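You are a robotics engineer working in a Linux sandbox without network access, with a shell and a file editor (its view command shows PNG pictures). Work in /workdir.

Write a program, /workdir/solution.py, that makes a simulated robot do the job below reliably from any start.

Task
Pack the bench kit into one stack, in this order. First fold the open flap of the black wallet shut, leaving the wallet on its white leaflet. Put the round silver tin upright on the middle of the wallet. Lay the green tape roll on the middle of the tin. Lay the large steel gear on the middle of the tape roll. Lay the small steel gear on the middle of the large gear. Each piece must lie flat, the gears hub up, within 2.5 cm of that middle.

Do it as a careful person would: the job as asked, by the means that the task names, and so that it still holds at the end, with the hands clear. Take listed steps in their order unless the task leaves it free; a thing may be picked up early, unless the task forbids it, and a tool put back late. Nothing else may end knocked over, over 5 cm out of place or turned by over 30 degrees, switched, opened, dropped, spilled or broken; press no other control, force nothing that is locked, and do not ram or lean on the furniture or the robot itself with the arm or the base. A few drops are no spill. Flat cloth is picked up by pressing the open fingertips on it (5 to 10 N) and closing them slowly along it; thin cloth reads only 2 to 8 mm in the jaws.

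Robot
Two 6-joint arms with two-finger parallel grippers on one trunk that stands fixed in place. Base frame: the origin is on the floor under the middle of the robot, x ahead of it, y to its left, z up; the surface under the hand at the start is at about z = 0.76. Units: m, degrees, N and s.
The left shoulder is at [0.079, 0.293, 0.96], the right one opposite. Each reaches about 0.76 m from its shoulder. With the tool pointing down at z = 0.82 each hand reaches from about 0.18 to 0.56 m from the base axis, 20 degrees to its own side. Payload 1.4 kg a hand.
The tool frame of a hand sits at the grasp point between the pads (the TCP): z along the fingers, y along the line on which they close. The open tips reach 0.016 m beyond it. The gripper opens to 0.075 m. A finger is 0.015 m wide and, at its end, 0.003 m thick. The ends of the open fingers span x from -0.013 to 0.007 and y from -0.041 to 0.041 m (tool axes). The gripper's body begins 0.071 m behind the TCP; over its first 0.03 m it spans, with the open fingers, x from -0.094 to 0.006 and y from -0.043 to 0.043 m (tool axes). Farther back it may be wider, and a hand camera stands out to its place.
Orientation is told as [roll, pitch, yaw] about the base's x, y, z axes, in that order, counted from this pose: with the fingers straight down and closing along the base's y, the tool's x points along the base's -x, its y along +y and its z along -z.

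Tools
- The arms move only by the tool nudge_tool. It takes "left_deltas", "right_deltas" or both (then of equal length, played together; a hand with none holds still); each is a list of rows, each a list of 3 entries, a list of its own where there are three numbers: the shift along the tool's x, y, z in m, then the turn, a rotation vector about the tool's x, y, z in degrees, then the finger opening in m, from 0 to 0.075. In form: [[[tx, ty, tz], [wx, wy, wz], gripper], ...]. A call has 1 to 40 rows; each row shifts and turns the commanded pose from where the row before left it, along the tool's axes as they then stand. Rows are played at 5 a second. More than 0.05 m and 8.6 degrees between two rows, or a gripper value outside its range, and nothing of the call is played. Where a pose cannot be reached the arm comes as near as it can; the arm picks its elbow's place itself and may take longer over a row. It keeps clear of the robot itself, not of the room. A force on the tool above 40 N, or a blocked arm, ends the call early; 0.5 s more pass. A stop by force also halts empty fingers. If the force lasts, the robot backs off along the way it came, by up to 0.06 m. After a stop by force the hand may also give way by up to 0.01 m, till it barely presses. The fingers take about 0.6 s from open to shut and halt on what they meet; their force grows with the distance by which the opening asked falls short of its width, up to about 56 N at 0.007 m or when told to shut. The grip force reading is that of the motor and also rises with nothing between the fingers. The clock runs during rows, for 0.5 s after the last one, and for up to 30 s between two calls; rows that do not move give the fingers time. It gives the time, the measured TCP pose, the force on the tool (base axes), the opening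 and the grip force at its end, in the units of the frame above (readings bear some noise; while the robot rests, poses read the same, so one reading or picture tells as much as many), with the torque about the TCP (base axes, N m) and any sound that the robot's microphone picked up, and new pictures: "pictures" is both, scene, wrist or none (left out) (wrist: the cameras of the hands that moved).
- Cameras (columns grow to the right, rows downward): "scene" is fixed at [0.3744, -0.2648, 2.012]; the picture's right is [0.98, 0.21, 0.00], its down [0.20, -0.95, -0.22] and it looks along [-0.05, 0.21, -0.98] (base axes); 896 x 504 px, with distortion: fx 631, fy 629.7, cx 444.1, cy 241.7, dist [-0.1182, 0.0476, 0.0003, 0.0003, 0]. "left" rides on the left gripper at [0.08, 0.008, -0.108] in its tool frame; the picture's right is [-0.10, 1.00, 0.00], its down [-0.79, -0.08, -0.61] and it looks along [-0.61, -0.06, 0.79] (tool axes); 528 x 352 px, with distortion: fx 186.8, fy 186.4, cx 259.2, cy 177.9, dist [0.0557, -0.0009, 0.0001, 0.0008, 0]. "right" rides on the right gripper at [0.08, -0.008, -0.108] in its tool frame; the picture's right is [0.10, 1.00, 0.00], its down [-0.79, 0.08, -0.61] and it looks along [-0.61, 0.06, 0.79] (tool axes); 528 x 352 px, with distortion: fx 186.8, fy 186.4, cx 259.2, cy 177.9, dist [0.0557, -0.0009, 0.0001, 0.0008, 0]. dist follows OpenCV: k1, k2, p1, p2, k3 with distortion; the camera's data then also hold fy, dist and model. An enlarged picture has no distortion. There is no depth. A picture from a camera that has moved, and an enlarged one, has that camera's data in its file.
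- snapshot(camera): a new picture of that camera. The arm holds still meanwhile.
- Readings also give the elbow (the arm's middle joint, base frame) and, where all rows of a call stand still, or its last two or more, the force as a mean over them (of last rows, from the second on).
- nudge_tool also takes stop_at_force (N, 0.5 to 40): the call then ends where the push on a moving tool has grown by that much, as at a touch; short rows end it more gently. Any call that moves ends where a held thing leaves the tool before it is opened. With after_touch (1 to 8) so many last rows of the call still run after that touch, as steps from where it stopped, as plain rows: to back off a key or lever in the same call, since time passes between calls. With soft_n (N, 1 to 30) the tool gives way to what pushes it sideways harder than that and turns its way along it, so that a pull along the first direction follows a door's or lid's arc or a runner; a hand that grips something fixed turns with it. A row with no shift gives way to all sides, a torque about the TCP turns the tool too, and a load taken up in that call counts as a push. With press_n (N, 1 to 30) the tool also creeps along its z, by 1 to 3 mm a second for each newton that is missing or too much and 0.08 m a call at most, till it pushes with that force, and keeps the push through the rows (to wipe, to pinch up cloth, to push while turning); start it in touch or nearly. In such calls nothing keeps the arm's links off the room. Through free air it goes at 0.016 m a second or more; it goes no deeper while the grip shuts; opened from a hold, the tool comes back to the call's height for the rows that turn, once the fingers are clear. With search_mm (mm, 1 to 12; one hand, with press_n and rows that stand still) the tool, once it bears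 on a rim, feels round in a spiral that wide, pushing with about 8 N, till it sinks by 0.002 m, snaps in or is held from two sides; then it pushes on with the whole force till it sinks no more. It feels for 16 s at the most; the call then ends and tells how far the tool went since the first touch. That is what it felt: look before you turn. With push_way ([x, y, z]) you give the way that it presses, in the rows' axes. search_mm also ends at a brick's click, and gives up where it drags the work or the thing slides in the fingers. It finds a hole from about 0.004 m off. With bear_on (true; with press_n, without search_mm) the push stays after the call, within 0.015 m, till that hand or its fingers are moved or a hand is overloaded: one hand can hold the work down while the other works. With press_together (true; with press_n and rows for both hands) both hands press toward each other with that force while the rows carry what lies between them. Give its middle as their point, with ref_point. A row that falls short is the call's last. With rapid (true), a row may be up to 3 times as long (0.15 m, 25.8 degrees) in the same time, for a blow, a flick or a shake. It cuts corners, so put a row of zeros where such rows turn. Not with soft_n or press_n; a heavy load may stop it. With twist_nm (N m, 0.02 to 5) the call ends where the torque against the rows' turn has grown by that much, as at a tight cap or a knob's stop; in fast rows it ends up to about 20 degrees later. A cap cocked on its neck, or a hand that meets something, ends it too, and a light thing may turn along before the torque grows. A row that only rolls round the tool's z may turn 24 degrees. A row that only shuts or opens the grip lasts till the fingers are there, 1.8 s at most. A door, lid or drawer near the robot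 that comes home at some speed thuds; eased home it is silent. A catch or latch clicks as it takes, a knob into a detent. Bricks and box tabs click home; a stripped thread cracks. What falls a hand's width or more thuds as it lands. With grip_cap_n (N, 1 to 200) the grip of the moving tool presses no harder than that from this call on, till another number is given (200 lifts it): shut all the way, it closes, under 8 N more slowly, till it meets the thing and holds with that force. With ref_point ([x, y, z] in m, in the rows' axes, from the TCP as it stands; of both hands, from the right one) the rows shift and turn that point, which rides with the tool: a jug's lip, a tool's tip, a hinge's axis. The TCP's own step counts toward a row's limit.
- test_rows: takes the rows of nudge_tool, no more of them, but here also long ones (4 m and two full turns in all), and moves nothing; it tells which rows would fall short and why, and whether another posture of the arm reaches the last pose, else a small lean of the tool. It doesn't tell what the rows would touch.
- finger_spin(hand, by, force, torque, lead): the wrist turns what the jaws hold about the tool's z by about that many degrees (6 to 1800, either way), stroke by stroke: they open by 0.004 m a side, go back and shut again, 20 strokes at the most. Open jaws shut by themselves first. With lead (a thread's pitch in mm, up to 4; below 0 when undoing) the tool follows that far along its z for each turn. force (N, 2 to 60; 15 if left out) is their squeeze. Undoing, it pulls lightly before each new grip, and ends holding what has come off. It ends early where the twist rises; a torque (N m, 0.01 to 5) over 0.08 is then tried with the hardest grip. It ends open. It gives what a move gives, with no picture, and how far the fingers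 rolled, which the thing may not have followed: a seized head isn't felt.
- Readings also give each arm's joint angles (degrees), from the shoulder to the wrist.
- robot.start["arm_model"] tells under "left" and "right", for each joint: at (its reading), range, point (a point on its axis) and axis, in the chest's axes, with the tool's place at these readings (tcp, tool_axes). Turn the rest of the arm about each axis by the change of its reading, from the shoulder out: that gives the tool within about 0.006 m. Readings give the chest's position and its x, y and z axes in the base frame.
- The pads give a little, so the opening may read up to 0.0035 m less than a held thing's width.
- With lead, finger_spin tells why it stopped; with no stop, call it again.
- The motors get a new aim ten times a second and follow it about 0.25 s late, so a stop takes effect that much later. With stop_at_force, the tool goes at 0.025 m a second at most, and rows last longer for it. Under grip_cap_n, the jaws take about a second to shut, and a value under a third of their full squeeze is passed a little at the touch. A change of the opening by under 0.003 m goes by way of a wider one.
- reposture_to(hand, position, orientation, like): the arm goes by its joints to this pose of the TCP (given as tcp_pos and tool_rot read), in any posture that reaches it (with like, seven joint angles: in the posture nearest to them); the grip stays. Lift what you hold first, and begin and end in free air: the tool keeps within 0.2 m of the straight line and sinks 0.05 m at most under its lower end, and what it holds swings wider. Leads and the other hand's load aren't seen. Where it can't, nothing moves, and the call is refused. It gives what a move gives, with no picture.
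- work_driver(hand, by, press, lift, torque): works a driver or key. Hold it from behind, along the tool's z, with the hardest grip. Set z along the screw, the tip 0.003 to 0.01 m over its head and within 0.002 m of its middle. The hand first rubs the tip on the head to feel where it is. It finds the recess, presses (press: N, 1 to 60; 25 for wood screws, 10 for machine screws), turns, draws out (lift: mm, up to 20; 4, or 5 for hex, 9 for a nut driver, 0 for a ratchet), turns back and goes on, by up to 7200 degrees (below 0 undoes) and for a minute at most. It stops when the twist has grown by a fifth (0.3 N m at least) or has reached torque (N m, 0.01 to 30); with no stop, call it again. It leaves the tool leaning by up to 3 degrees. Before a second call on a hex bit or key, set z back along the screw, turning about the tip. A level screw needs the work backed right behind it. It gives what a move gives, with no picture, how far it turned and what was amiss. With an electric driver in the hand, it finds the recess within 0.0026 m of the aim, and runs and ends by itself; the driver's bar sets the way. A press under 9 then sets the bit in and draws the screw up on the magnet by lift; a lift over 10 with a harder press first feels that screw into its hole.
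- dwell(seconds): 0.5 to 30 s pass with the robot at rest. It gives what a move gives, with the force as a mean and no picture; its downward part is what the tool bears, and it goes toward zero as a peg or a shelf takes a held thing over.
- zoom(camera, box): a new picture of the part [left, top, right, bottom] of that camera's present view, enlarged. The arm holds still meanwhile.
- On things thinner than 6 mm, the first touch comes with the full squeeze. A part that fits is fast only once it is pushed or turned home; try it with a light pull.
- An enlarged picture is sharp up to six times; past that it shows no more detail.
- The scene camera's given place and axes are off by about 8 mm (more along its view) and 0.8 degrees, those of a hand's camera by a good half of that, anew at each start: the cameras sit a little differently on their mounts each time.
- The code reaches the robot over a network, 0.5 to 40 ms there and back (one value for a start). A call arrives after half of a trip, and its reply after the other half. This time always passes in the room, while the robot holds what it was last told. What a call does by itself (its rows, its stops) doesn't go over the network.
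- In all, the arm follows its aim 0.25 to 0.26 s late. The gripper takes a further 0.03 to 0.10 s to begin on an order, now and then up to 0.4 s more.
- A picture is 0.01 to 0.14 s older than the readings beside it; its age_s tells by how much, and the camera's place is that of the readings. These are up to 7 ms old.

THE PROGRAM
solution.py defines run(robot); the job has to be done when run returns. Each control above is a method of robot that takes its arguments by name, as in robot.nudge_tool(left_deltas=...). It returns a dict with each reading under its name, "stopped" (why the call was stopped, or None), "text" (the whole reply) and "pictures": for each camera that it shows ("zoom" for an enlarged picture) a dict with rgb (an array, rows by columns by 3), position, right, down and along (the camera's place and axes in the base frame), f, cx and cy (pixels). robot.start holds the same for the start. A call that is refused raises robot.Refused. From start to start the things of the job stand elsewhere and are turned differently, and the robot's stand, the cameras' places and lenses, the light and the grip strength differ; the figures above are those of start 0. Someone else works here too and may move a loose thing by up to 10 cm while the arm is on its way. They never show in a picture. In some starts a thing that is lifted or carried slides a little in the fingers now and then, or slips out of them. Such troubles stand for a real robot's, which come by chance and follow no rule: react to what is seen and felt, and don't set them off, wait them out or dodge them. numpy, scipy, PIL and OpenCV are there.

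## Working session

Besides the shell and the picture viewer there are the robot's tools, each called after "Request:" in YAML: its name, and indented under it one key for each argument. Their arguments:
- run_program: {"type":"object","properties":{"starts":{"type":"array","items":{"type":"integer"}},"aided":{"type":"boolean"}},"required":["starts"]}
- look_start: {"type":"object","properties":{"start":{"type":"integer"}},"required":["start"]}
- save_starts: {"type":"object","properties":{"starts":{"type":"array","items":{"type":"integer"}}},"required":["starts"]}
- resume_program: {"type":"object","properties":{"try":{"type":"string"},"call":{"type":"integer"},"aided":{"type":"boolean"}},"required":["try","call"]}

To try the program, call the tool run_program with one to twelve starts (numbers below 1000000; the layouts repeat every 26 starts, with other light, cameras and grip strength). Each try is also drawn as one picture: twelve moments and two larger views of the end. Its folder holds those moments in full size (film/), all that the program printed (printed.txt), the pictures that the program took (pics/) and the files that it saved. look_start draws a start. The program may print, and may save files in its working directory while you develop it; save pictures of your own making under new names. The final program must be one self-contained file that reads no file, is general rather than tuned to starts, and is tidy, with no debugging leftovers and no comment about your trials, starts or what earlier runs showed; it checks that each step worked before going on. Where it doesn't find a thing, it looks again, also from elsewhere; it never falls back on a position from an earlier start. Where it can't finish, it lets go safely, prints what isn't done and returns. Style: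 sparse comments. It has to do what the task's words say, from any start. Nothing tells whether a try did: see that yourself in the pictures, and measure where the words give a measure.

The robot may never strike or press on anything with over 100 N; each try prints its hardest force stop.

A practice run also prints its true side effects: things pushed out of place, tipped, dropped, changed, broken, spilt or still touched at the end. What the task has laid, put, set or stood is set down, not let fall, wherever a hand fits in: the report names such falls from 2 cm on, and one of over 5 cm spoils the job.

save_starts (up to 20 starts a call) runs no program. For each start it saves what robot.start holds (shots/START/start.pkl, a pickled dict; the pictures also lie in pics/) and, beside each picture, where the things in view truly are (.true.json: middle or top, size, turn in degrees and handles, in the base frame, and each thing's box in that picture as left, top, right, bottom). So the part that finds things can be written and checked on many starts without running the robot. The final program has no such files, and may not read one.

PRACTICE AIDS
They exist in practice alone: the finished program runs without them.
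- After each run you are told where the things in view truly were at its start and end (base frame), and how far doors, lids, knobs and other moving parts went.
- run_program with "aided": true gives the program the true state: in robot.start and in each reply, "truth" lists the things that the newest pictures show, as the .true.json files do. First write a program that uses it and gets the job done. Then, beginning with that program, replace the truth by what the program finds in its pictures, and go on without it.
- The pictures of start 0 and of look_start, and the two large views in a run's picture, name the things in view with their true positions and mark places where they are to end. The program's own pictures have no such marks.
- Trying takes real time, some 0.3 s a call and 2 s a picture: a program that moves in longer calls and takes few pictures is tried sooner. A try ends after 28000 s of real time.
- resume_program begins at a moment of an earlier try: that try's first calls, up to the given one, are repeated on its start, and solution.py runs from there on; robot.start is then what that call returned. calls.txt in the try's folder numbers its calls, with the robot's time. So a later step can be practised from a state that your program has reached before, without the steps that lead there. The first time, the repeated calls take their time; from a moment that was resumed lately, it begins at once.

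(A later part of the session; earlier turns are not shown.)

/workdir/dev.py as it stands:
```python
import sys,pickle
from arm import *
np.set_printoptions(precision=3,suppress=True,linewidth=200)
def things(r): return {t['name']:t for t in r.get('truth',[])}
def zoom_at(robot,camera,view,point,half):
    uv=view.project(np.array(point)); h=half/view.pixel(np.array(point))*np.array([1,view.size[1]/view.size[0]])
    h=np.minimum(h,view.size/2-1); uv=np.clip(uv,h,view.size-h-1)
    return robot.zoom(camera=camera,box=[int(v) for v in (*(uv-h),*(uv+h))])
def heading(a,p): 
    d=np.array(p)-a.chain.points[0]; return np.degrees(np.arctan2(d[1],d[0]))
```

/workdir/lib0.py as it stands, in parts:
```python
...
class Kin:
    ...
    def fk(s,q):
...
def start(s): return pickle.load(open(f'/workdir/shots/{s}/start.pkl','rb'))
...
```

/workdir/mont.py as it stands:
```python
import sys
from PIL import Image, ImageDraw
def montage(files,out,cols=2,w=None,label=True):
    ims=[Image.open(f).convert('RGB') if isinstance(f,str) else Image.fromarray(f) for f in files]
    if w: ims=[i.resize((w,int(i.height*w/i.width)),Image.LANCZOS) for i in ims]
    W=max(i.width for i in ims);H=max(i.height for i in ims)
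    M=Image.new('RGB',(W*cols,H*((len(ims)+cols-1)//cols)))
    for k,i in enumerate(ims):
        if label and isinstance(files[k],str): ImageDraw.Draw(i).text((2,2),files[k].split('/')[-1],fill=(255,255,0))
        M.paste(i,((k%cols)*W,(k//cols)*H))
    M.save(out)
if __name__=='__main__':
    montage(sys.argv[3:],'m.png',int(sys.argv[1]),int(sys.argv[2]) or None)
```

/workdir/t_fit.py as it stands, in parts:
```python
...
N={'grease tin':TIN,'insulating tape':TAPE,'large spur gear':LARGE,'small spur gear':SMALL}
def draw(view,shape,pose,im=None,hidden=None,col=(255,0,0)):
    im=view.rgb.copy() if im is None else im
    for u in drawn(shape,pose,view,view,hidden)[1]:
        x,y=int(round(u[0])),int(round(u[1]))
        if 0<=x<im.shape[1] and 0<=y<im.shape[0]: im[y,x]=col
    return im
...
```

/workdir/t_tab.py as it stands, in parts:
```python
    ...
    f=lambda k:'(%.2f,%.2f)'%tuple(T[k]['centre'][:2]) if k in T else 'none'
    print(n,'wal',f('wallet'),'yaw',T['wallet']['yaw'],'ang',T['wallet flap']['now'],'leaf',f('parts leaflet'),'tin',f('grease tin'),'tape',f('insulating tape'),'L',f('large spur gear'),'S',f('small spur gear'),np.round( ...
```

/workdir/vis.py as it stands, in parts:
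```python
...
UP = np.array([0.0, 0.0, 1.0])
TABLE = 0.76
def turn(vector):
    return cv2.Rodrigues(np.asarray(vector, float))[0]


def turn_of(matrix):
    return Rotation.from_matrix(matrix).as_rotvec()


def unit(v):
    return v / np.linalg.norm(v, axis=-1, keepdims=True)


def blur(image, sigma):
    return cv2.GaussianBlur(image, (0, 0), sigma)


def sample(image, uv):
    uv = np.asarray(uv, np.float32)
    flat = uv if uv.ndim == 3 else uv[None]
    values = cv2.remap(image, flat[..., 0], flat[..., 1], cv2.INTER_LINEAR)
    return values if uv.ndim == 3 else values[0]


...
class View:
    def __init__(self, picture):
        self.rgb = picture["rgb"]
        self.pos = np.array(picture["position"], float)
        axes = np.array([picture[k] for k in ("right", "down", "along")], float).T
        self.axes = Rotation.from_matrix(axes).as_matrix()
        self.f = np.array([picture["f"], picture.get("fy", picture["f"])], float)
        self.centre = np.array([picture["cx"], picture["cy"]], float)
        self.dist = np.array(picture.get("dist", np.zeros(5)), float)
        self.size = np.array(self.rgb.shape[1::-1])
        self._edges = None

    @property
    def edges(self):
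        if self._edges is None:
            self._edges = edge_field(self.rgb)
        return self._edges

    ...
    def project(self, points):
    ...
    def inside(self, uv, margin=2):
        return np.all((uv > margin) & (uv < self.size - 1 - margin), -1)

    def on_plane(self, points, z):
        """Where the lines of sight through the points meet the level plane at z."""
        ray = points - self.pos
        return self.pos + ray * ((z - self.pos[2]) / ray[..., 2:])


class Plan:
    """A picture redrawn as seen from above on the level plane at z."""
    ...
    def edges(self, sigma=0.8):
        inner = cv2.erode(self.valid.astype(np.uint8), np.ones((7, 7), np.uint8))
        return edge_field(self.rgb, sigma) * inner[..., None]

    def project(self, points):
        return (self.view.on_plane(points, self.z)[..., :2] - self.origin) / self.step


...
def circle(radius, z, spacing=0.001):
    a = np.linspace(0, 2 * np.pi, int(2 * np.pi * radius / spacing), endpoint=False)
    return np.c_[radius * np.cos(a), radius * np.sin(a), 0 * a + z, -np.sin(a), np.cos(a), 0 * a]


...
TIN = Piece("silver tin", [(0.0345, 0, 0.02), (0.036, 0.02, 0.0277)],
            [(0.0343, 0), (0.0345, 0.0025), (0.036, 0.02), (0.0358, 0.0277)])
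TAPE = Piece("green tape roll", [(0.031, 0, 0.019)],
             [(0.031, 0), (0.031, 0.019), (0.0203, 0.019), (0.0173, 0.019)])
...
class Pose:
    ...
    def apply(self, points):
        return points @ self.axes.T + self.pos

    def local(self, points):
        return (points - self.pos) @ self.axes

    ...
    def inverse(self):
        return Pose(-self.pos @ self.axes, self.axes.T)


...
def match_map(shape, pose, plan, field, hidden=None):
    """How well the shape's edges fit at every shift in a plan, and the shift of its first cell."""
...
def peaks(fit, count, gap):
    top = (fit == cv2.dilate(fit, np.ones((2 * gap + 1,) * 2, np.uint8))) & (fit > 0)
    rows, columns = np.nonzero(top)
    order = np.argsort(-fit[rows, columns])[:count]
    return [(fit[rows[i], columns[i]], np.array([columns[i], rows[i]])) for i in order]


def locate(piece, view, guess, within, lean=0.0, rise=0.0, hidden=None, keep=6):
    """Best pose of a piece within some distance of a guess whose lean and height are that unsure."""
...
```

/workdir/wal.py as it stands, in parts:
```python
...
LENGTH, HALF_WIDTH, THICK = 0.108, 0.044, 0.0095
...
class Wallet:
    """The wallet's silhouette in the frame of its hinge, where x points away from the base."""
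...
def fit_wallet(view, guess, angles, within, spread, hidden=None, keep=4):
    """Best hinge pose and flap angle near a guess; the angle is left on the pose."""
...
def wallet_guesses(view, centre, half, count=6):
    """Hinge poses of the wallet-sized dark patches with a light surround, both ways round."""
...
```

```bash
cd /workdir && cat > arm.py <<'E'
from vis import *

DOWN = np.diag([-1.0, 1.0, -1.0])
OPEN = 0.075
CLEAR = 0.95
PARK = np.radians([-70, 5, 92, 62, 90, 0])


class Failed(Exception):
    """A step did not work out."""


def tool_axes(heading, tilt, spin=0.0):
    """Fingers pointing down, leaned by tilt toward the heading, then spun about themselves (degrees)."""
    return Rotation.from_euler("ZYZ", [heading, -tilt, spin], degrees=True).as_matrix() @ DOWN


def cross(a, b):
    return np.array([a[1] * b[2] - a[2] * b[1], a[2] * b[0] - a[0] * b[2], a[0] * b[1] - a[1] * b[0]])


def angle_about(axis, a, b):
    return np.arctan2(axis @ cross(a, b), a @ b - (a @ axis) * (b @ axis))


class Chain:
    """Kinematics of an arm with a swivel, three parallel joints and a wrist of two crossing ones."""

    def __init__(self, start, side):
        model = start["arm_model"][side]
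        chest = Pose(start["chest position"], np.array(start["chest axes"]).T)
        used = [i for i, axis in enumerate(model["axis"]) if np.linalg.norm(axis) > 0.5]
        self.zero = np.radians(model["at"])[used]
        self.low, self.high = np.radians(model["range"])[used].T
        points = chest.apply(np.array(model["point"])[used])
        axes = unit(np.array(model["axis"])[used] @ chest.axes.T)
        axes[1:4] = pitch = unit(axes[1] - axes[0] * (axes[0] @ axes[1]))
        axes[4] = unit(axes[4] - pitch * (pitch @ axes[4]))
        axes[5] = unit(axes[5] - axes[4] * (axes[4] @ axes[5]))
        points[4:] = points[5] + axes[5] * (axes[5] @ (points[4] - points[5]))
        self.points, self.axes = points - np.outer((points - points[0]) @ pitch, pitch), axes
        tool = chest @ Pose(model["tcp"], np.array(model["tool_axes"]).T)
        self.tool = Pose(tool.pos, Rotation.from_matrix(tool.axes).as_matrix())

    def forward(self, q):
        pose = self.tool
        for axis, point, angle in zip(self.axes[::-1], self.points[::-1], (q - self.zero)[::-1]):
            spin = turn(axis * angle)
            pose = Pose(point - spin @ point, spin) @ pose
        return pose

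    def solve(self, pose):
        """Joint angles for a pose, and the room left there (degrees to a limit, or mm of reach)."""
        foot, shoulder, elbow, cuff, wrist, _ = self.points
        swivel, pitch, _, _, yaw, roll = self.axes
        goal = pose.apply(self.tool.local(wrist)) - foot
        first = angle_about(swivel, wrist - foot, goal)
        back = turn(-first * swivel)
        rest = back @ pose.axes @ self.tool.axes.T
        total = angle_about(pitch, cross(pitch, roll), cross(pitch, rest @ roll))
        rest = turn(-total * pitch) @ rest
        fifth = angle_about(yaw, roll, rest @ roll)
        sixth = angle_about(roll, yaw, turn(-fifth * yaw) @ rest @ yaw)
        span = back @ goal + foot + turn(total * pitch) @ (cuff - wrist) - shoulder
        upper, lower = elbow - shoulder, cuff - elbow
        a, b, c = (np.sqrt(v @ v) for v in (upper, lower, span))
        bend = angle_about(pitch, upper, lower)
        third = np.sign(bend) * np.arccos(np.clip((c * c - a * a - b * b) / (2 * a * b), -1, 0.998)) - bend
        second = angle_about(pitch, upper + turn(third * pitch) @ lower, span)
        q = self.zero + [first, second, third, total - second - third, fifth, sixth]
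        q = (q + np.pi) % (2 * np.pi) - np.pi
        return q, min(np.degrees(np.minimum(q - self.low, self.high - q).min()), 700 * (a + b - c))

    def margin(self, *poses):
        return min(self.solve(pose)[1] for pose in poses)


class Arm:
    def __init__(self, robot, side):
        self.robot, self.side = robot, side
        self.chain = Chain(robot.start, side)
        self.read(robot.start)
        self.aim, self.opening = self.q.copy(), OPEN

    def read(self, reply):
        side = self.side
        axes = Rotation.from_euler("xyz", reply[side + "_tool_rot"], degrees=True).as_matrix() @ DOWN
        self.pose = Pose(reply[side + "_tcp_pos"], axes)
        self.q = self.chain.solve(self.pose)[0]
        self.width, self.force = reply[side + "_gripper_width"], np.array(reply[side + "_force"])
        self.reply = reply

    @property
    def aimed(self):
        return self.chain.forward(self.aim)

    def heading(self, point):
        way = point - self.chain.points[0]
        return np.degrees(np.arctan2(way[1], way[0]))

    def play(self, path, **options):
        """Send one row for each set of joint angles."""
        path = np.clip(path, self.chain.low + 0.02, self.chain.high - 0.02)
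        for first in range(0, len(path), 40):
            rows, last = [], self.aimed
            for q in path[first:first + 40]:
                pose = self.chain.forward(q)
                step = last.inverse() @ pose
                rows.append([step.pos.tolist(), np.degrees(turn_of(step.axes)).tolist(), float(self.opening)])
                last = pose
            self.read(self.robot.nudge_tool(**{self.side + "_deltas": rows}, **options))
            self.aim = q.copy()
            if self.reply["stopped"] or np.linalg.norm(last.pos - self.pose.pos) > 0.05:
                self.aim = self.q.copy()
                raise Failed(f"the {self.side} arm was stopped: {self.reply['stopped']}")

    def between(self, goals, step=0.035):
        """Joint angles in short enough steps from the present aim through the goals."""
        path, q = [], self.aim
        for goal in goals:
            poses = [self.chain.forward(q + (goal - q) * t) for t in np.linspace(0, 1, 9)]
            moves = [a.inverse() @ b for a, b in zip(poses, poses[1:])]
            size = max(max(np.linalg.norm(m.pos) / step, np.linalg.norm(turn_of(m.axes)) / 0.13) for m in moves)
            count = max(1, int(np.ceil(8 * size)))
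            path += [q + (goal - q) * (i + 1) / count for i in range(count)]
            q = goal
        return path

    def move(self, *poses, step=0.02, **options):
        """Straight lines from the present aim through the poses."""
        path, last = [], self.aimed
        for pose in poses:
            spin = turn_of(pose.axes @ last.axes.T)
            count = int(np.ceil(max(np.linalg.norm(pose.pos - last.pos) / step, np.linalg.norm(spin) / 0.1, 1)))
            for t in np.arange(1, count + 1) / count:
                q, room = self.chain.solve(Pose(last.pos + t * (pose.pos - last.pos), turn(t * spin) @ last.axes))
                if room < -4:
                    raise Failed(f"out of the {self.side} arm's reach")
                path.append(q)
            last = pose
        self.play(self.between(path, 0.048), **options)

    def shift(self, by, step=0.02, **options):
        aimed = self.aimed
        self.move(Pose(aimed.pos + by, aimed.axes), step=step, **options)

    def settle(self, pos, level=0.0007, height=0.003, tries=8):
        """Move the aim on until the soft joints have brought the tool to a place."""
        for _ in range(tries):
            miss = pos - self.pose.pos
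            if np.hypot(*miss[:2]) < level and abs(miss[2]) < height:
                break
            self.shift(miss * [0.75, 0.75, 0.8 * (abs(miss[2]) >= height)], 0.004)

    def follow(self, pose, **options):
        """One short step to a pose, allowing for how far the tool now rests from its aim."""
        lag = np.clip(self.aimed.pos - self.pose.pos, -0.014, 0.014)
        self.move(Pose(pose.pos + lag, pose.axes), step=0.005, **options)

    def grip(self, opening, **options):
        self.opening = float(np.clip(opening, 0, OPEN))
        self.play([self.aim] * 2, **options)

    def above(self, pose):
        """The pose lifted clear of the bench, drawn in as far as the reach demands."""
        inward = unit((self.chain.points[0] - pose.pos) * [1, 1, 0])
        top = np.r_[pose.pos[:2], max(pose.pos[2], CLEAR)]
        poses = [Pose(top + back * inward, pose.axes) for back in (0, 0.02, 0.04, 0.07, 0.1, -0.03, -0.06)]
        return max(poses, key=lambda p: min(self.chain.margin(p), 5))

    def rise(self):
        if self.aimed.pos[2] < CLEAR - 0.02:
            self.move(self.above(self.aimed))

    def swing(self, q):
        """Go to joint angles high above the bench, drawn in if the way round is long."""
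        wide = abs(q[0] - self.aim[0]) > 0.7
        self.play(self.between([np.r_[a[0], PARK[1:]] for a in (self.aim, q) if wide] + [q]))

    def park(self):
        if np.abs(self.q - PARK).max() > 0.1:
            self.rise()
            self.swing(PARK)

    def travel(self, pose):
        if self.chain.margin(pose) < 0:
            raise Failed(f"out of the {self.side} arm's reach")
        self.rise()
        self.swing(self.chain.solve(self.above(pose))[0])
        self.move(pose)

    def upright(self, points, turned=0.0, least=15):
        """The least forward lean with which the tool comfortably reaches all points, or None."""
        for tilt in range(least, 58, 3):
            if self.chain.margin(*(Pose(p, tool_axes(self.heading(p) + turned, tilt)) for p in points)) > 8:
                return tilt
E
cat > t_q.py <<'E'
from dev import *
from lib0 import start,truth,Kin
import time
class R: pass
rng=np.random.default_rng(0)
for n in (12,3,6):
  r=R();r.start=start(n)
  for side in ('left','right'):
    a=Arm(r,side);k=Kin(r.start,side);e=[];d=[];t=0
    for i in range(300):
        q=np.radians(rng.uniform([-80,0,30,-60,20,-110],[80,70,130,80,160,110]));p=a.chain.forward(q)
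        t0=time.time();Q,m=a.chain.solve(p);t+=time.time()-t0
        e.append(np.abs(Q-q).max());d.append(np.linalg.norm(k.fk(q)[0]-p.pos))
    print(n,side,np.percentile(e,[50,95,100]),np.percentile(d,[50,100]),'%.0fus'%(t/300*1e6),np.degrees(a.q-a.chain.zero))
E
python3 t_q.py
```

```text
12 left [0. 0. 0.] [0. 0.] 112us [ 0.    -0.016  0.024 -0.006 -0.042 -0.039]
12 right [0. 0. 0.] [0. 0.] 113us [-0.042  0.007  0.016 -0.008 -0.001 -0.009]
3 left [0. 0. 0.] [0. 0.] 114us [-0.019 -0.035  0.106 -0.089  0.057  0.005]
3 right [0. 0. 0.] [0. 0.] 114us [ 0.    -0.097  0.149 -0.086 -0.02   0.017]
6 left [0. 0. 0.] [0. 0.] 127us [-0.024 -0.034  0.038 -0.037  0.035 -0.029]
6 right [0. 0. 0.] [0. 0.] 113us [ 0.036  0.002  0.066 -0.056  0.011  0.03 ]
```

```bash
cd /workdir && cat > srch.py <<'E'
from vis import *


class Face:
    """A piece's edges as seen from straight above."""

    def __init__(self, piece):
        self.lines = piece.outline(UP * 10)
        self.lines = self.lines[self.lines[:, 2] > piece.face - 0.001]

    def outline(self, eye):
        return self.lines


def ring_colour(view, pose, radius, z):
    uv = view.project(pose.apply(circle(radius, z)[:, :3]))
    uv = uv[view.inside(uv)]
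    return np.median(sample(view.rgb, uv), 0) + 8.0 if len(uv) else np.ones(3)


def looks_right(piece, pose, view):
    """Whether the surface suits the piece: the tape green, the others not, the tin's lid plain."""
    red, green, blue = ring_colour(view, pose, 0.85 * piece.radius, piece.face) / view.tint
    if (green > 1.15 * max(red, blue)) != (piece is TAPE):
        return False
    if piece is TIN:
        points = np.vstack([circle(r, piece.face)[:, :3] for r in np.arange(0.004, 0.03, 0.003)])
        strength = np.linalg.norm(sample(view.edges, view.project(pose.apply(points))), axis=1)
        pose.rough = np.percentile(strength, 80)
    return True


def sightings(piece, view, centre, half, count=3):
    """The likeliest poses of an upright piece in a square about the centre, the best first."""
    plan = Plan(view, centre + piece.face * UP, half, 0.0009)
    field, face = blur(plan.edges(), 0.7), Face(piece)
    found = []
    for phase in np.arange(3) / 3 / piece.teeth if piece.teeth else (0,):
        pose = Pose(centre, turn(2 * np.pi * phase * UP))
        fit, first = match_map(face, pose, plan, field)
        found += [(value, centre + [*(first + cell * plan.step), 0]) for value, cell in peaks(fit, count, 12)]
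    places = []
    for _, place in sorted(found, key=lambda item: -item[0]):
        if all(np.linalg.norm(place - other) > 0.01 for other in places):
            places.append(place)
    poses = [locate(piece, view, Pose(place), 0.005, 0.01, 0.012, keep=3) for place in places[:count]]
    return sorted((pose for pose in poses if looks_right(piece, pose, view)), key=lambda pose: -pose.score)
E
python3 - <<'E'
s=open('/workdir/vis.py').read()
s=s.replace("        self._edges = None\n","        self.tint = np.median(self.rgb[::8, ::8].reshape(-1, 3), 0) + 8.0\n        self._edges = None\n",1)
open('/workdir/vis.py','w').write(s)
E
cat > t_srch.py <<'E'
from srch import *
from t_fit import N
import pickle,time,glob
np.set_printoptions(precision=0,suppress=True,linewidth=200)
for s in (3,4,6,9,12,17,24):
    D=pickle.load(open(f'runs/016_start{s}/data.pkl','rb'));T=D['T'];V=[View(t) for t in D['tiles']]
    for n,p in N.items():
        t=time.time();F=[]
        for v in V:
            c=v.on_plane(v.pos+v.axes[:,2],TABLE);F+=sightings(p,v,c,.36)
        F.sort(key=lambda f:-f.score);c=np.array([*T[n]['centre'][:2],.76])
        print(s,n[:5],' '.join(('*' if np.linalg.norm(f.pos-c)<.04 else '')+'%.2f'%f.score+('/%.2f'%f.rough if p is TIN else '') for f in F[:6]),(F[0].pos-c)*1e3,'%.1fs'%(time.time()-t))
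E
python3 t_srch.py; python3 - <<'E'
import pickle,sys
sys.path.insert(0,'/workdir')
from mont import montage
D=pickle.load(open('/workdir/runs/016_start12/data.pkl','rb'))
print({k:v for k,v in D['tiles'][0].items() if k!='rgb'})
montage([t['rgb'] for t in D['tiles']],'/workdir/m.png',2,700)
E
```

```text
3 greas *0.92/0.51 *0.89/0.53 0.48/0.61 0.43/0.52 0.41/0.23 0.36/0.10 [  1.   5. -11.] 1.4s
3 insul *0.88 *0.87 [ 4. -5. 11.] 1.1s
3 large 0.44 0.38 0.36 0.35 0.35 0.35 [215. 471.  -1.] 2.0s
3 small *0.62 *0.58 0.47 0.40 0.38 0.37 [ 3. -3.  2.] 1.7s
4 greas *0.91/0.59 *0.90/0.60 0.55/0.26 *0.51/0.56 0.37/0.28 0.37/0.27 [ -6. -12. -20.] 1.5s
4 insul *0.93 *0.93 [  1. -19.   7.] 1.2s
4 large *0.65 *0.62 0.37 0.36 0.36 0.35 [ -1. -19.  -1.] 1.9s
4 small *0.56 *0.55 0.49 0.48 0.42 0.41 [ -2. -19.   1.] 1.6s
6 greas *0.91/0.53 0.55/0.27 0.43/0.10 0.35/0.21 0.33/0.39 0.32/0.15 [-8.  1. -4.] 1.2s
6 insul *0.98 *0.63 [-6. -0.  7.] 1.0s
6 large *0.57 0.36 0.34 0.34 0.30 0.29 [-6. -1.  3.] 1.7s
6 small *0.62 0.49 0.36 0.36 0.34 0.33 [-6. -2.  1.] 1.6s
9 greas *0.99/0.60 *0.99/0.61 0.47/0.31 0.47/0.31 0.45/0.46 0.43/0.37 [ -4.   4. -32.] 1.2s
9 insul *0.88 *0.88 *0.87 [ -4.  -0. -12.] 1.2s
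9 large 0.41 0.40 0.37 0.36 0.34 *0.34 [ 104. -122.   -2.] 1.8s
9 small *0.55 *0.53 0.46 0.45 0.42 0.39 [-1. -0. -2.] 1.6s
12 greas *1.00/0.52 *1.00/0.55 0.68/0.50 0.63/0.38 0.62/0.47 0.61/0.50 [ -9. -11. -37.] 1.3s
12 insul *0.94 [-12. -11.  -6.] 1.1s
12 large *0.50 0.44 0.41 0.40 0.38 0.37 [-14. -10.  -1.] 1.8s
12 small *0.60 *0.59 0.49 0.42 0.40 0.39 [-11. -12.  -1.] 1.6s
17 greas *0.87/0.57 *0.87/0.56 *0.86/0.56 0.51/0.31 0.41/0.15 0.41/0.15 [ 21.  -8. -14.] 1.3s
17 insul *0.81 *0.80 *0.80 [ 23. -13.   1.] 1.0s
17 large *0.64 *0.60 0.41 0.38 0.37 0.33 [ 23. -13.   2.] 2.0s
17 small *0.68 *0.63 0.50 0.48 0.47 0.35 [ 23. -12.  -1.] 1.8s
24 greas *0.87/0.64 *0.86/0.62 *0.86/0.59 0.62/0.50 0.61/0.48 0.48/0.66 [  2. -14. -27.] 1.6s
24 insul *0.95 [  3. -16.   8.] 1.3s
24 large *0.53 *0.52 0.41 0.39 0.38 0.35 [  3. -17.   2.] 2.2s
24 small *0.62 0.46 0.46 0.40 0.37 0.36 [  1. -16.   2.] 1.7s
{'position': array([0.3631, 0.1322, 2.0843]), 'right': array([-0.9795,  0.2013,  0.    ]), 'down': array([ 0.2003,  0.975 , -0.096 ]), 'along': array([-0.0193, -0.094 , -0.9954]), 'f': 1745.1, 'cx': 733.1, 'cy': 688.0, 'age_s': 0.026}
```

View /workdir/m.png

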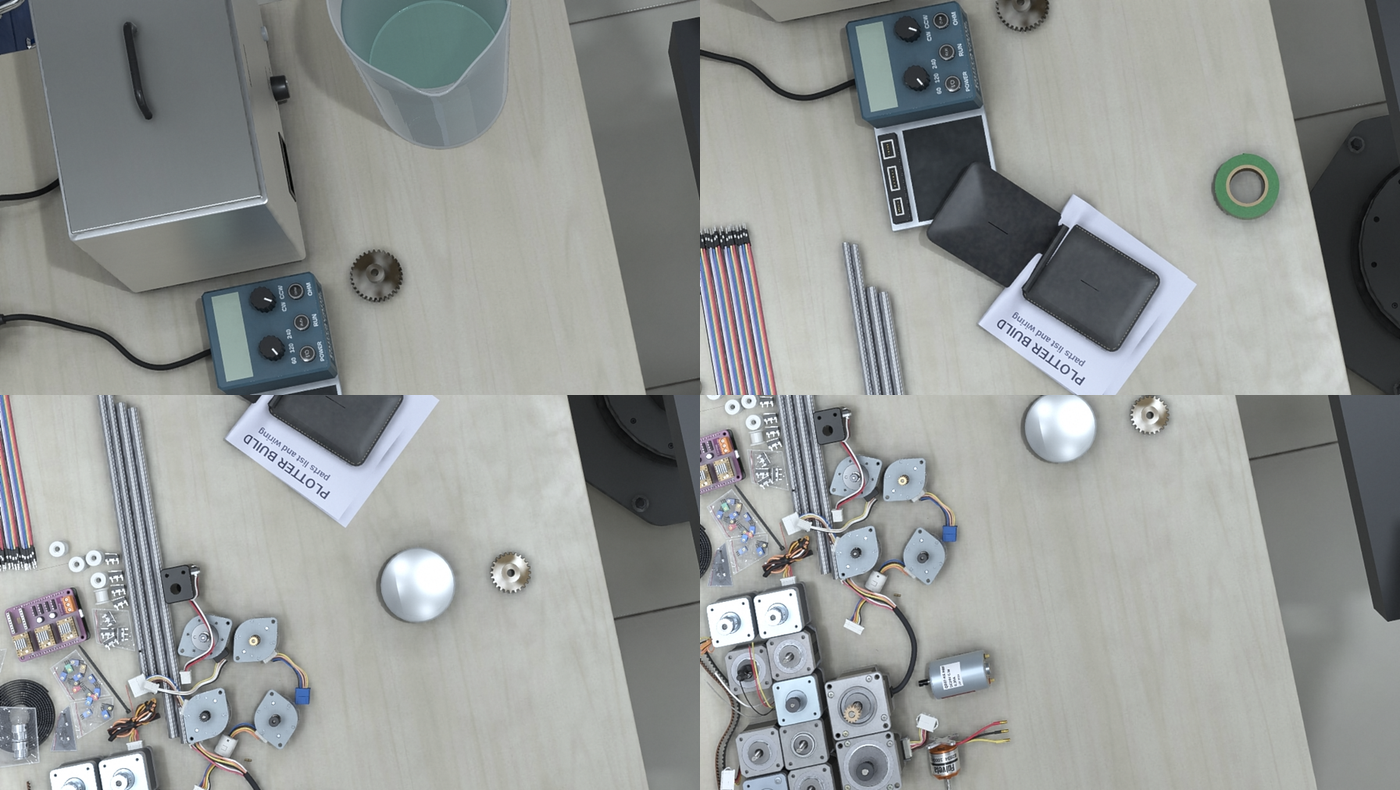

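```bash
cd /workdir && cat > t_c.py <<'E'
from srch import *
from t_fit import N
from mont import montage
import pickle
ims=[]
for n in ('large spur gear','small spur gear'):
  for s in (3,4,6,9,12,17,24):
    D=pickle.load(open(f'runs/016_start{s}/data.pkl','rb'));T=D['T'];V=[View(t) for t in D['tiles']]
    c=np.array(T[n]['centre']);v=max(V,key=lambda v:-np.abs(v.project(c)-v.size/2)[1])
    ims.append(Plan(v,c,.05,.0004).rgb)
montage(ims,'m.png',7)
E
python3 t_c.py
```

```text
(no output)
```

View /workdir/m.png

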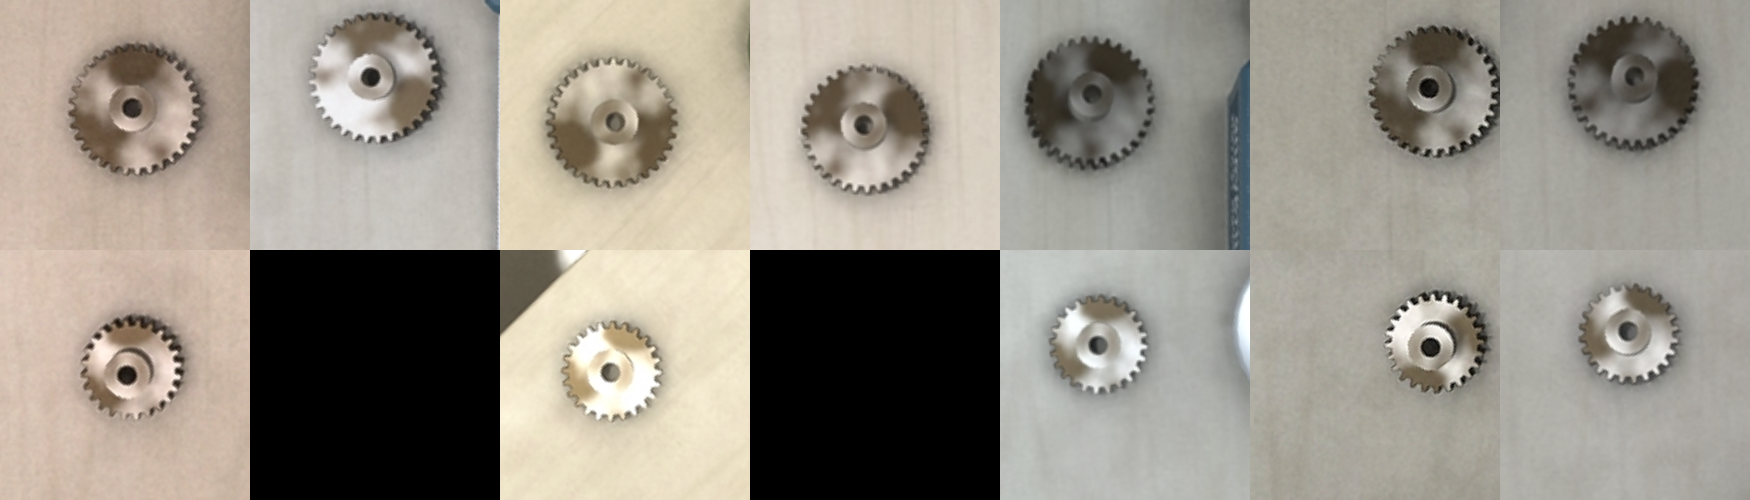

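```bash
cd /workdir && cat > srch.py <<'E'
from vis import *
from scipy.ndimage import gaussian_filter1d


class Rim:
    """The circles that a piece shows from straight above."""

    def __init__(self, piece):
        radii = [piece.radius - 0.002, 0.004] if piece.teeth else [piece.radius]
        self.lines = np.vstack([circle(radius, piece.face) for radius in radii])

    def outline(self, eye):
        return self.lines


def toothiness(piece, pose, view):
    """How purely the brightness round the rim swings at the pitch of the gear's teeth, from 0 to 1."""
    a = np.linspace(0, 2 * np.pi, 8 * piece.teeth, endpoint=False)
    rim = np.c_[np.cos(a), np.sin(a), 0 * a] * (piece.radius - 0.0016) + piece.face * UP
    shifts = np.array([[x, y, 0] for x in range(-2, 3) for y in range(-2, 3)]) * 0.0007
    light = np.log(sample(view.rgb, view.project(pose.apply(rim + shifts[:, None]))).mean(2) + 16)
    light -= gaussian_filter1d(light, 8, mode="wrap")
    swing = np.abs(gaussian_filter1d(light * np.exp(1j * piece.teeth * a), 12, mode="wrap"))
    return float((swing ** 2 * 2 / (gaussian_filter1d(light ** 2, 12, mode="wrap") + 0.001)).mean(1).max())


def is_green(pose, view):
    uv = view.project(pose.apply(circle(0.026, TAPE.face)[:, :3]))
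    red, green, blue = (np.median(sample(view.rgb, uv), 0) + 8.0) / view.tint
    return green > 1.15 * max(red, blue)


def sightings(piece, view, centre, half, count=3):
    """The likeliest poses of an upright piece in a square about the centre, the best first."""
    plan = Plan(view, centre + piece.face * UP, half, 0.0013 if piece.teeth else 0.001)
    fit, first = match_map(Rim(piece), Pose(centre), plan, blur(plan.edges(1.2), 0.7))
    poses = [Pose(centre + [*(first + cell * plan.step), 0]) for _, cell in peaks(fit, 60, 4)]
    if piece.teeth:
        for pose in poses:
            pose.score = toothiness(piece, pose, view)
    else:
        poses = [pose for pose in poses if is_green(pose, view) == (piece is TAPE)]
        poses = [locate(piece, view, pose, 0.005, 0.01, 0.006, keep=2) for pose in poses[:count]]
    return sorted(poses, key=lambda pose: -pose.score)[:count]
E
sed -i "s/+('\/%.2f'%f.rough if p is TIN else '')//" t_srch.py; python3 t_srch.py
```

```text
3 greas *0.87 *0.87 *0.60 0.47 0.43 0.41 [ 2.  1. -1.] 1.3s
3 insul *0.88 *0.87 *0.00 *0.00 [ 4. -5.  9.] 0.7s
3 large *0.58 *0.15 0.13 0.12 0.12 0.10 [ 3. -7.  0.] 0.7s
3 small *0.67 *0.60 0.17 0.14 0.12 0.12 [ 1. -1.  0.] 0.6s
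4 greas *0.89 *0.88 *0.72 *0.72 0.60 0.55 [ -5. -14. -12.] 1.4s
4 insul *0.93 *0.93 *0.57 *0.56 [  0. -20.   5.] 0.8s
4 large *0.74 *0.71 0.12 0.12 0.08 0.08 [ -1. -21.   0.] 0.7s
4 small *0.62 *0.61 0.14 0.11 0.11 0.10 [ -5. -17.   0.] 0.6s
6 greas *0.91 0.55 0.43 0.35 0.33 0.33 [-8.  0. -3.] 1.3s
6 insul *0.97 *0.63 [-5. -1.  5.] 0.8s
6 large *0.56 0.12 0.09 0.08 0.07 0.06 [-4. -0.  0.] 0.7s
6 small *0.56 0.15 0.12 0.12 0.09 0.07 [-7. -2.  0.] 0.6s
9 greas *0.87 *0.87 0.48 0.46 0.46 0.45 [-2.  1. -4.] 1.3s
9 insul *0.87 *0.87 *0.87 [-3. -0. -8.] 0.7s
9 large *0.66 *0.65 0.14 0.14 0.10 0.10 [-5.  0.  0.] 0.7s
9 small *0.73 *0.72 0.15 0.13 0.12 0.12 [-1. -0.  0.] 0.6s
12 greas *0.97 *0.93 0.68 0.63 0.62 0.61 [-10. -14.  -0.] 1.2s
12 insul *0.94 [-12. -11.  -3.] 0.6s
12 large *0.72 *0.25 0.12 0.10 0.10 0.10 [-15. -11.   0.] 0.7s
12 small *0.53 *0.52 0.23 0.22 0.21 0.12 [-12. -11.   0.] 0.6s
17 greas *0.87 *0.86 *0.86 0.41 0.41 0.40 [ 22.  -9. -10.] 1.2s
17 insul *0.81 *0.80 *0.80 *0.00 *0.00 *0.00 [ 23. -13.   0.] 0.8s
17 large *0.68 *0.67 0.14 0.10 0.10 0.10 [ 21. -15.   0.] 0.7s
17 small *0.59 *0.57 0.16 0.15 0.15 0.13 [ 22. -11.   0.] 0.6s
24 greas *0.85 *0.84 *0.83 0.61 0.60 *0.52 [  2. -16.  -9.] 1.1s
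24 insul *0.95 *0.00 [  3. -17.   5.] 0.6s
24 large *0.69 *0.68 0.10 0.09 0.09 0.09 [  4. -18.   0.] 0.6s
24 small *0.46 0.16 0.13 0.12 0.12 0.11 [  0. -19.   0.] 0.5s
```

```bash
cd /workdir && cat >> wal.py <<'E'


def on_paper(pose, view):
    """How much bluer and lighter than the bench the ground along both sides of the base is."""
    strips = [[[x, side * (HALF_WIDTH + 0.007), -0.009] for x in np.arange(-0.1, -0.015, 0.003)] for side in (-1, 1)]
    colour = np.log((sample(view.rgb, view.project(pose.apply(np.array(strips)))) + 8.0) / view.tint)
    return float(np.median(colour @ [-1.0, 0.0, 1.3], axis=1).mean())
E
cat > t_wal.py <<'E'
from wal import *
from t_fit import draw
from mont import montage
import time,sys,pickle
np.set_printoptions(precision=1,suppress=True,linewidth=200)
ims=[]
def rep(f,T):
    yaw=np.degrees(np.arctan2(f.axes[1,0],f.axes[0,0]))
    return '%.2f err %s yaw %.0f lean %s ang %.0f/%.0f'%(f.score,(f.pos-T['wallet flap']['pivot'])*1e3,(yaw-T['wallet']['yaw']+180)%360-180,np.degrees(f.axes[:2,2]),f.angle,T['wallet flap']['now'])
for n in (3,4,6,9,12,17,24):
    D=pickle.load(open(f'runs/016_start{n}/data.pkl','rb'));T=D['T'];v=View(D['scene']);t=time.time()
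    G=wallet_guesses(v,np.array([.45,.05,.77]),.6,6)
    print(n,' '.join('%s%.2f'%('*'*bool(np.linalg.norm(g.pos-T['wallet flap']['pivot'])<.035),on_paper(g,v)) for g in G))
    G=sorted(G,key=lambda g:-on_paper(g,v))[:4]
    F=[fit_wallet(v,g,range(110,176,10),.012,[.02,.02,.001,.01,.01,.2],keep=2) for g in G]
    F.sort(key=lambda f:-f.score-on_paper(f,v));f=F[0]
    print('  scene',rep(f,T),['%.2f+%.2f'%(f.score,on_paper(f,v)) for f in F],'%.1fs'%(time.time()-t))
    z=View(D['zoom']);f=fit_wallet(z,f,range(110,176,10),.012,[.02,.02,.002,.01,.01,.2]);print('  zoom ',rep(f,T))
    for side,p,R,w,pic,zo in D['wrist']:
        if p[2]<.85: continue
        v=View(pic);t=time.time();g=fit_wallet(v,f,range(110,176,8),.04,[.03,.03,.008,.04,.04,.1]);print('  wrist',side,rep(g,T),'%.1fs'%(time.time()-t))
        ims.append(draw(v,Wallet(g.angle),g))
montage(ims,'m.png',3)
E
python3 t_wal.py
```

```text
3 0.01 0.01 0.12 0.12 -0.06 -0.08 *0.08 0.12 0.26 *0.26 0.07 0.06
  scene 0.87 err [ 3.3 -0.5  1.1] yaw -0 lean [-0.  -0.1] ang 149/150 ['0.87+0.26', '0.63+0.06', '0.43+0.26', '0.48+0.09'] 2.0s
  zoom  0.86 err [ 4.2 -1.8  5.2] yaw -0 lean [-0.  -0.7] ang 155/150
  wrist left 0.46 err [ 20.9 -17.5   0.3] yaw -3 lean [-0.5 -1.2] ang 150/150 0.4s
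4 0.16 0.16 0.09 0.09 -0.01 -0.01 0.02 0.02 -0.16 -0.27 -0.03 -0.03
  scene 0.84 err [  2.4 -23.8   1. ] yaw -179 lean [0. 0.] ang 167/150 ['0.84+0.07', '0.71+0.19', '0.59+0.20', '0.38+0.25'] 2.0s
  zoom  0.79 err [  1.3 -22.5   1.3] yaw -179 lean [ 0.1 -0.1] ang 175/150
  wrist left 0.82 err [ -5.3 -14.8  -3.7] yaw 180 lean [ 1.3 -0.2] ang 169/150 0.4s
  wrist right 0.59 err [-25.9 -16.1   0.7] yaw 179 lean [-0.6  0.1] ang 175/150 0.4s
6 0.21 0.20 *0.31 0.31 0.06 0.08 0.09 *0.09 0.10 0.10 -0.16 -0.16
  scene 0.86 err [-7.1  0.3  0.9] yaw -0 lean [0. 0.] ang 134/150 ['0.86+0.31', '0.76+0.25', '0.68+0.31', '0.50+0.25'] 1.9s
  zoom  0.83 err [-7.1 -0.9  2.8] yaw -0 lean [0.1 0.1] ang 149/150
  wrist left 0.84 err [-3.7 11.6  3.3] yaw -2 lean [ 2.2 -1.8] ang 153/150 0.4s
9 -0.00 -0.01 0.21 0.25 0.26 *0.26 -0.14 -0.14 0.04 -0.01 -0.00 -0.00
  scene 0.89 err [-6.2 -1.8 -1.2] yaw -1 lean [-0.2  0. ] ang 125/126 ['0.89+0.26', '0.66+0.02', '0.41+0.26', '0.37+0.26'] 1.9s
  zoom  0.87 err [-5.5 -1.  -2.4] yaw -1 lean [-0.3 -0.4] ang 123/126
  wrist right 0.96 err [16.3  3.1  0.9] yaw 2 lean [-1.2  2.7] ang 128/126 0.4s
12 0.22 *0.22 0.00 0.00 0.05 0.05 *-0.03 -0.03 -0.04 -0.04 -0.07 -0.07
  scene 0.83 err [-12.4 -12.3   1. ] yaw -0 lean [ 0.1 -0.1] ang 144/149 ['0.83+0.22', '0.46+0.22', '0.45+0.05', '0.23+0.04'] 2.1s
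  zoom  0.89 err [-13.1 -11.3   0.8] yaw -1 lean [ 0.  -0.1] ang 162/149
  wrist right 0.64 err [ 9.2 21.8 12. ] yaw -1 lean [-0.  -3.9] ang 141/149 0.4s
17 0.04 0.04 *0.28 0.28 -0.39 -0.39 -0.04 -0.05 -0.30 -0.31 0.00 0.01
  scene 0.91 err [ 21.8 -12.    1.3] yaw 0 lean [0.3 0.1] ang 154/149 ['0.91+0.28', '0.42+0.28', '0.27+0.03', '0.28+0.01'] 2.0s
  zoom  0.88 err [ 22.6 -12.3   3.9] yaw 0 lean [0.9 0.3] ang 153/149
  wrist left 0.85 err [14.6  2.2  3.8] yaw -4 lean [-1.2 -0.8] ang 154/149 0.4s
24 -0.04 *-0.06 -0.00 -0.00 *0.23 0.22 0.01 0.01 -0.04 -0.04 0.05 0.05
  scene 0.99 err [  3.6 -16.9   1. ] yaw -0 lean [-0.1  0.1] ang 154/149 ['0.99+0.22', '0.39+0.23', '0.56+-0.05', '0.33+0.04'] 1.9s
  zoom  0.98 err [  4.7 -17.    1.1] yaw -0 lean [ 0.5 -0.3] ang 160/149
  wrist left 0.90 err [-0.8  0.9 -7.8] yaw 2 lean [-1.6  2.8] ang 127/149 0.3s
  wrist right 1.00 err [-3.8 -3.7 -3.2] yaw 1 lean [-0.4  3. ] ang 150/149 0.4s
```

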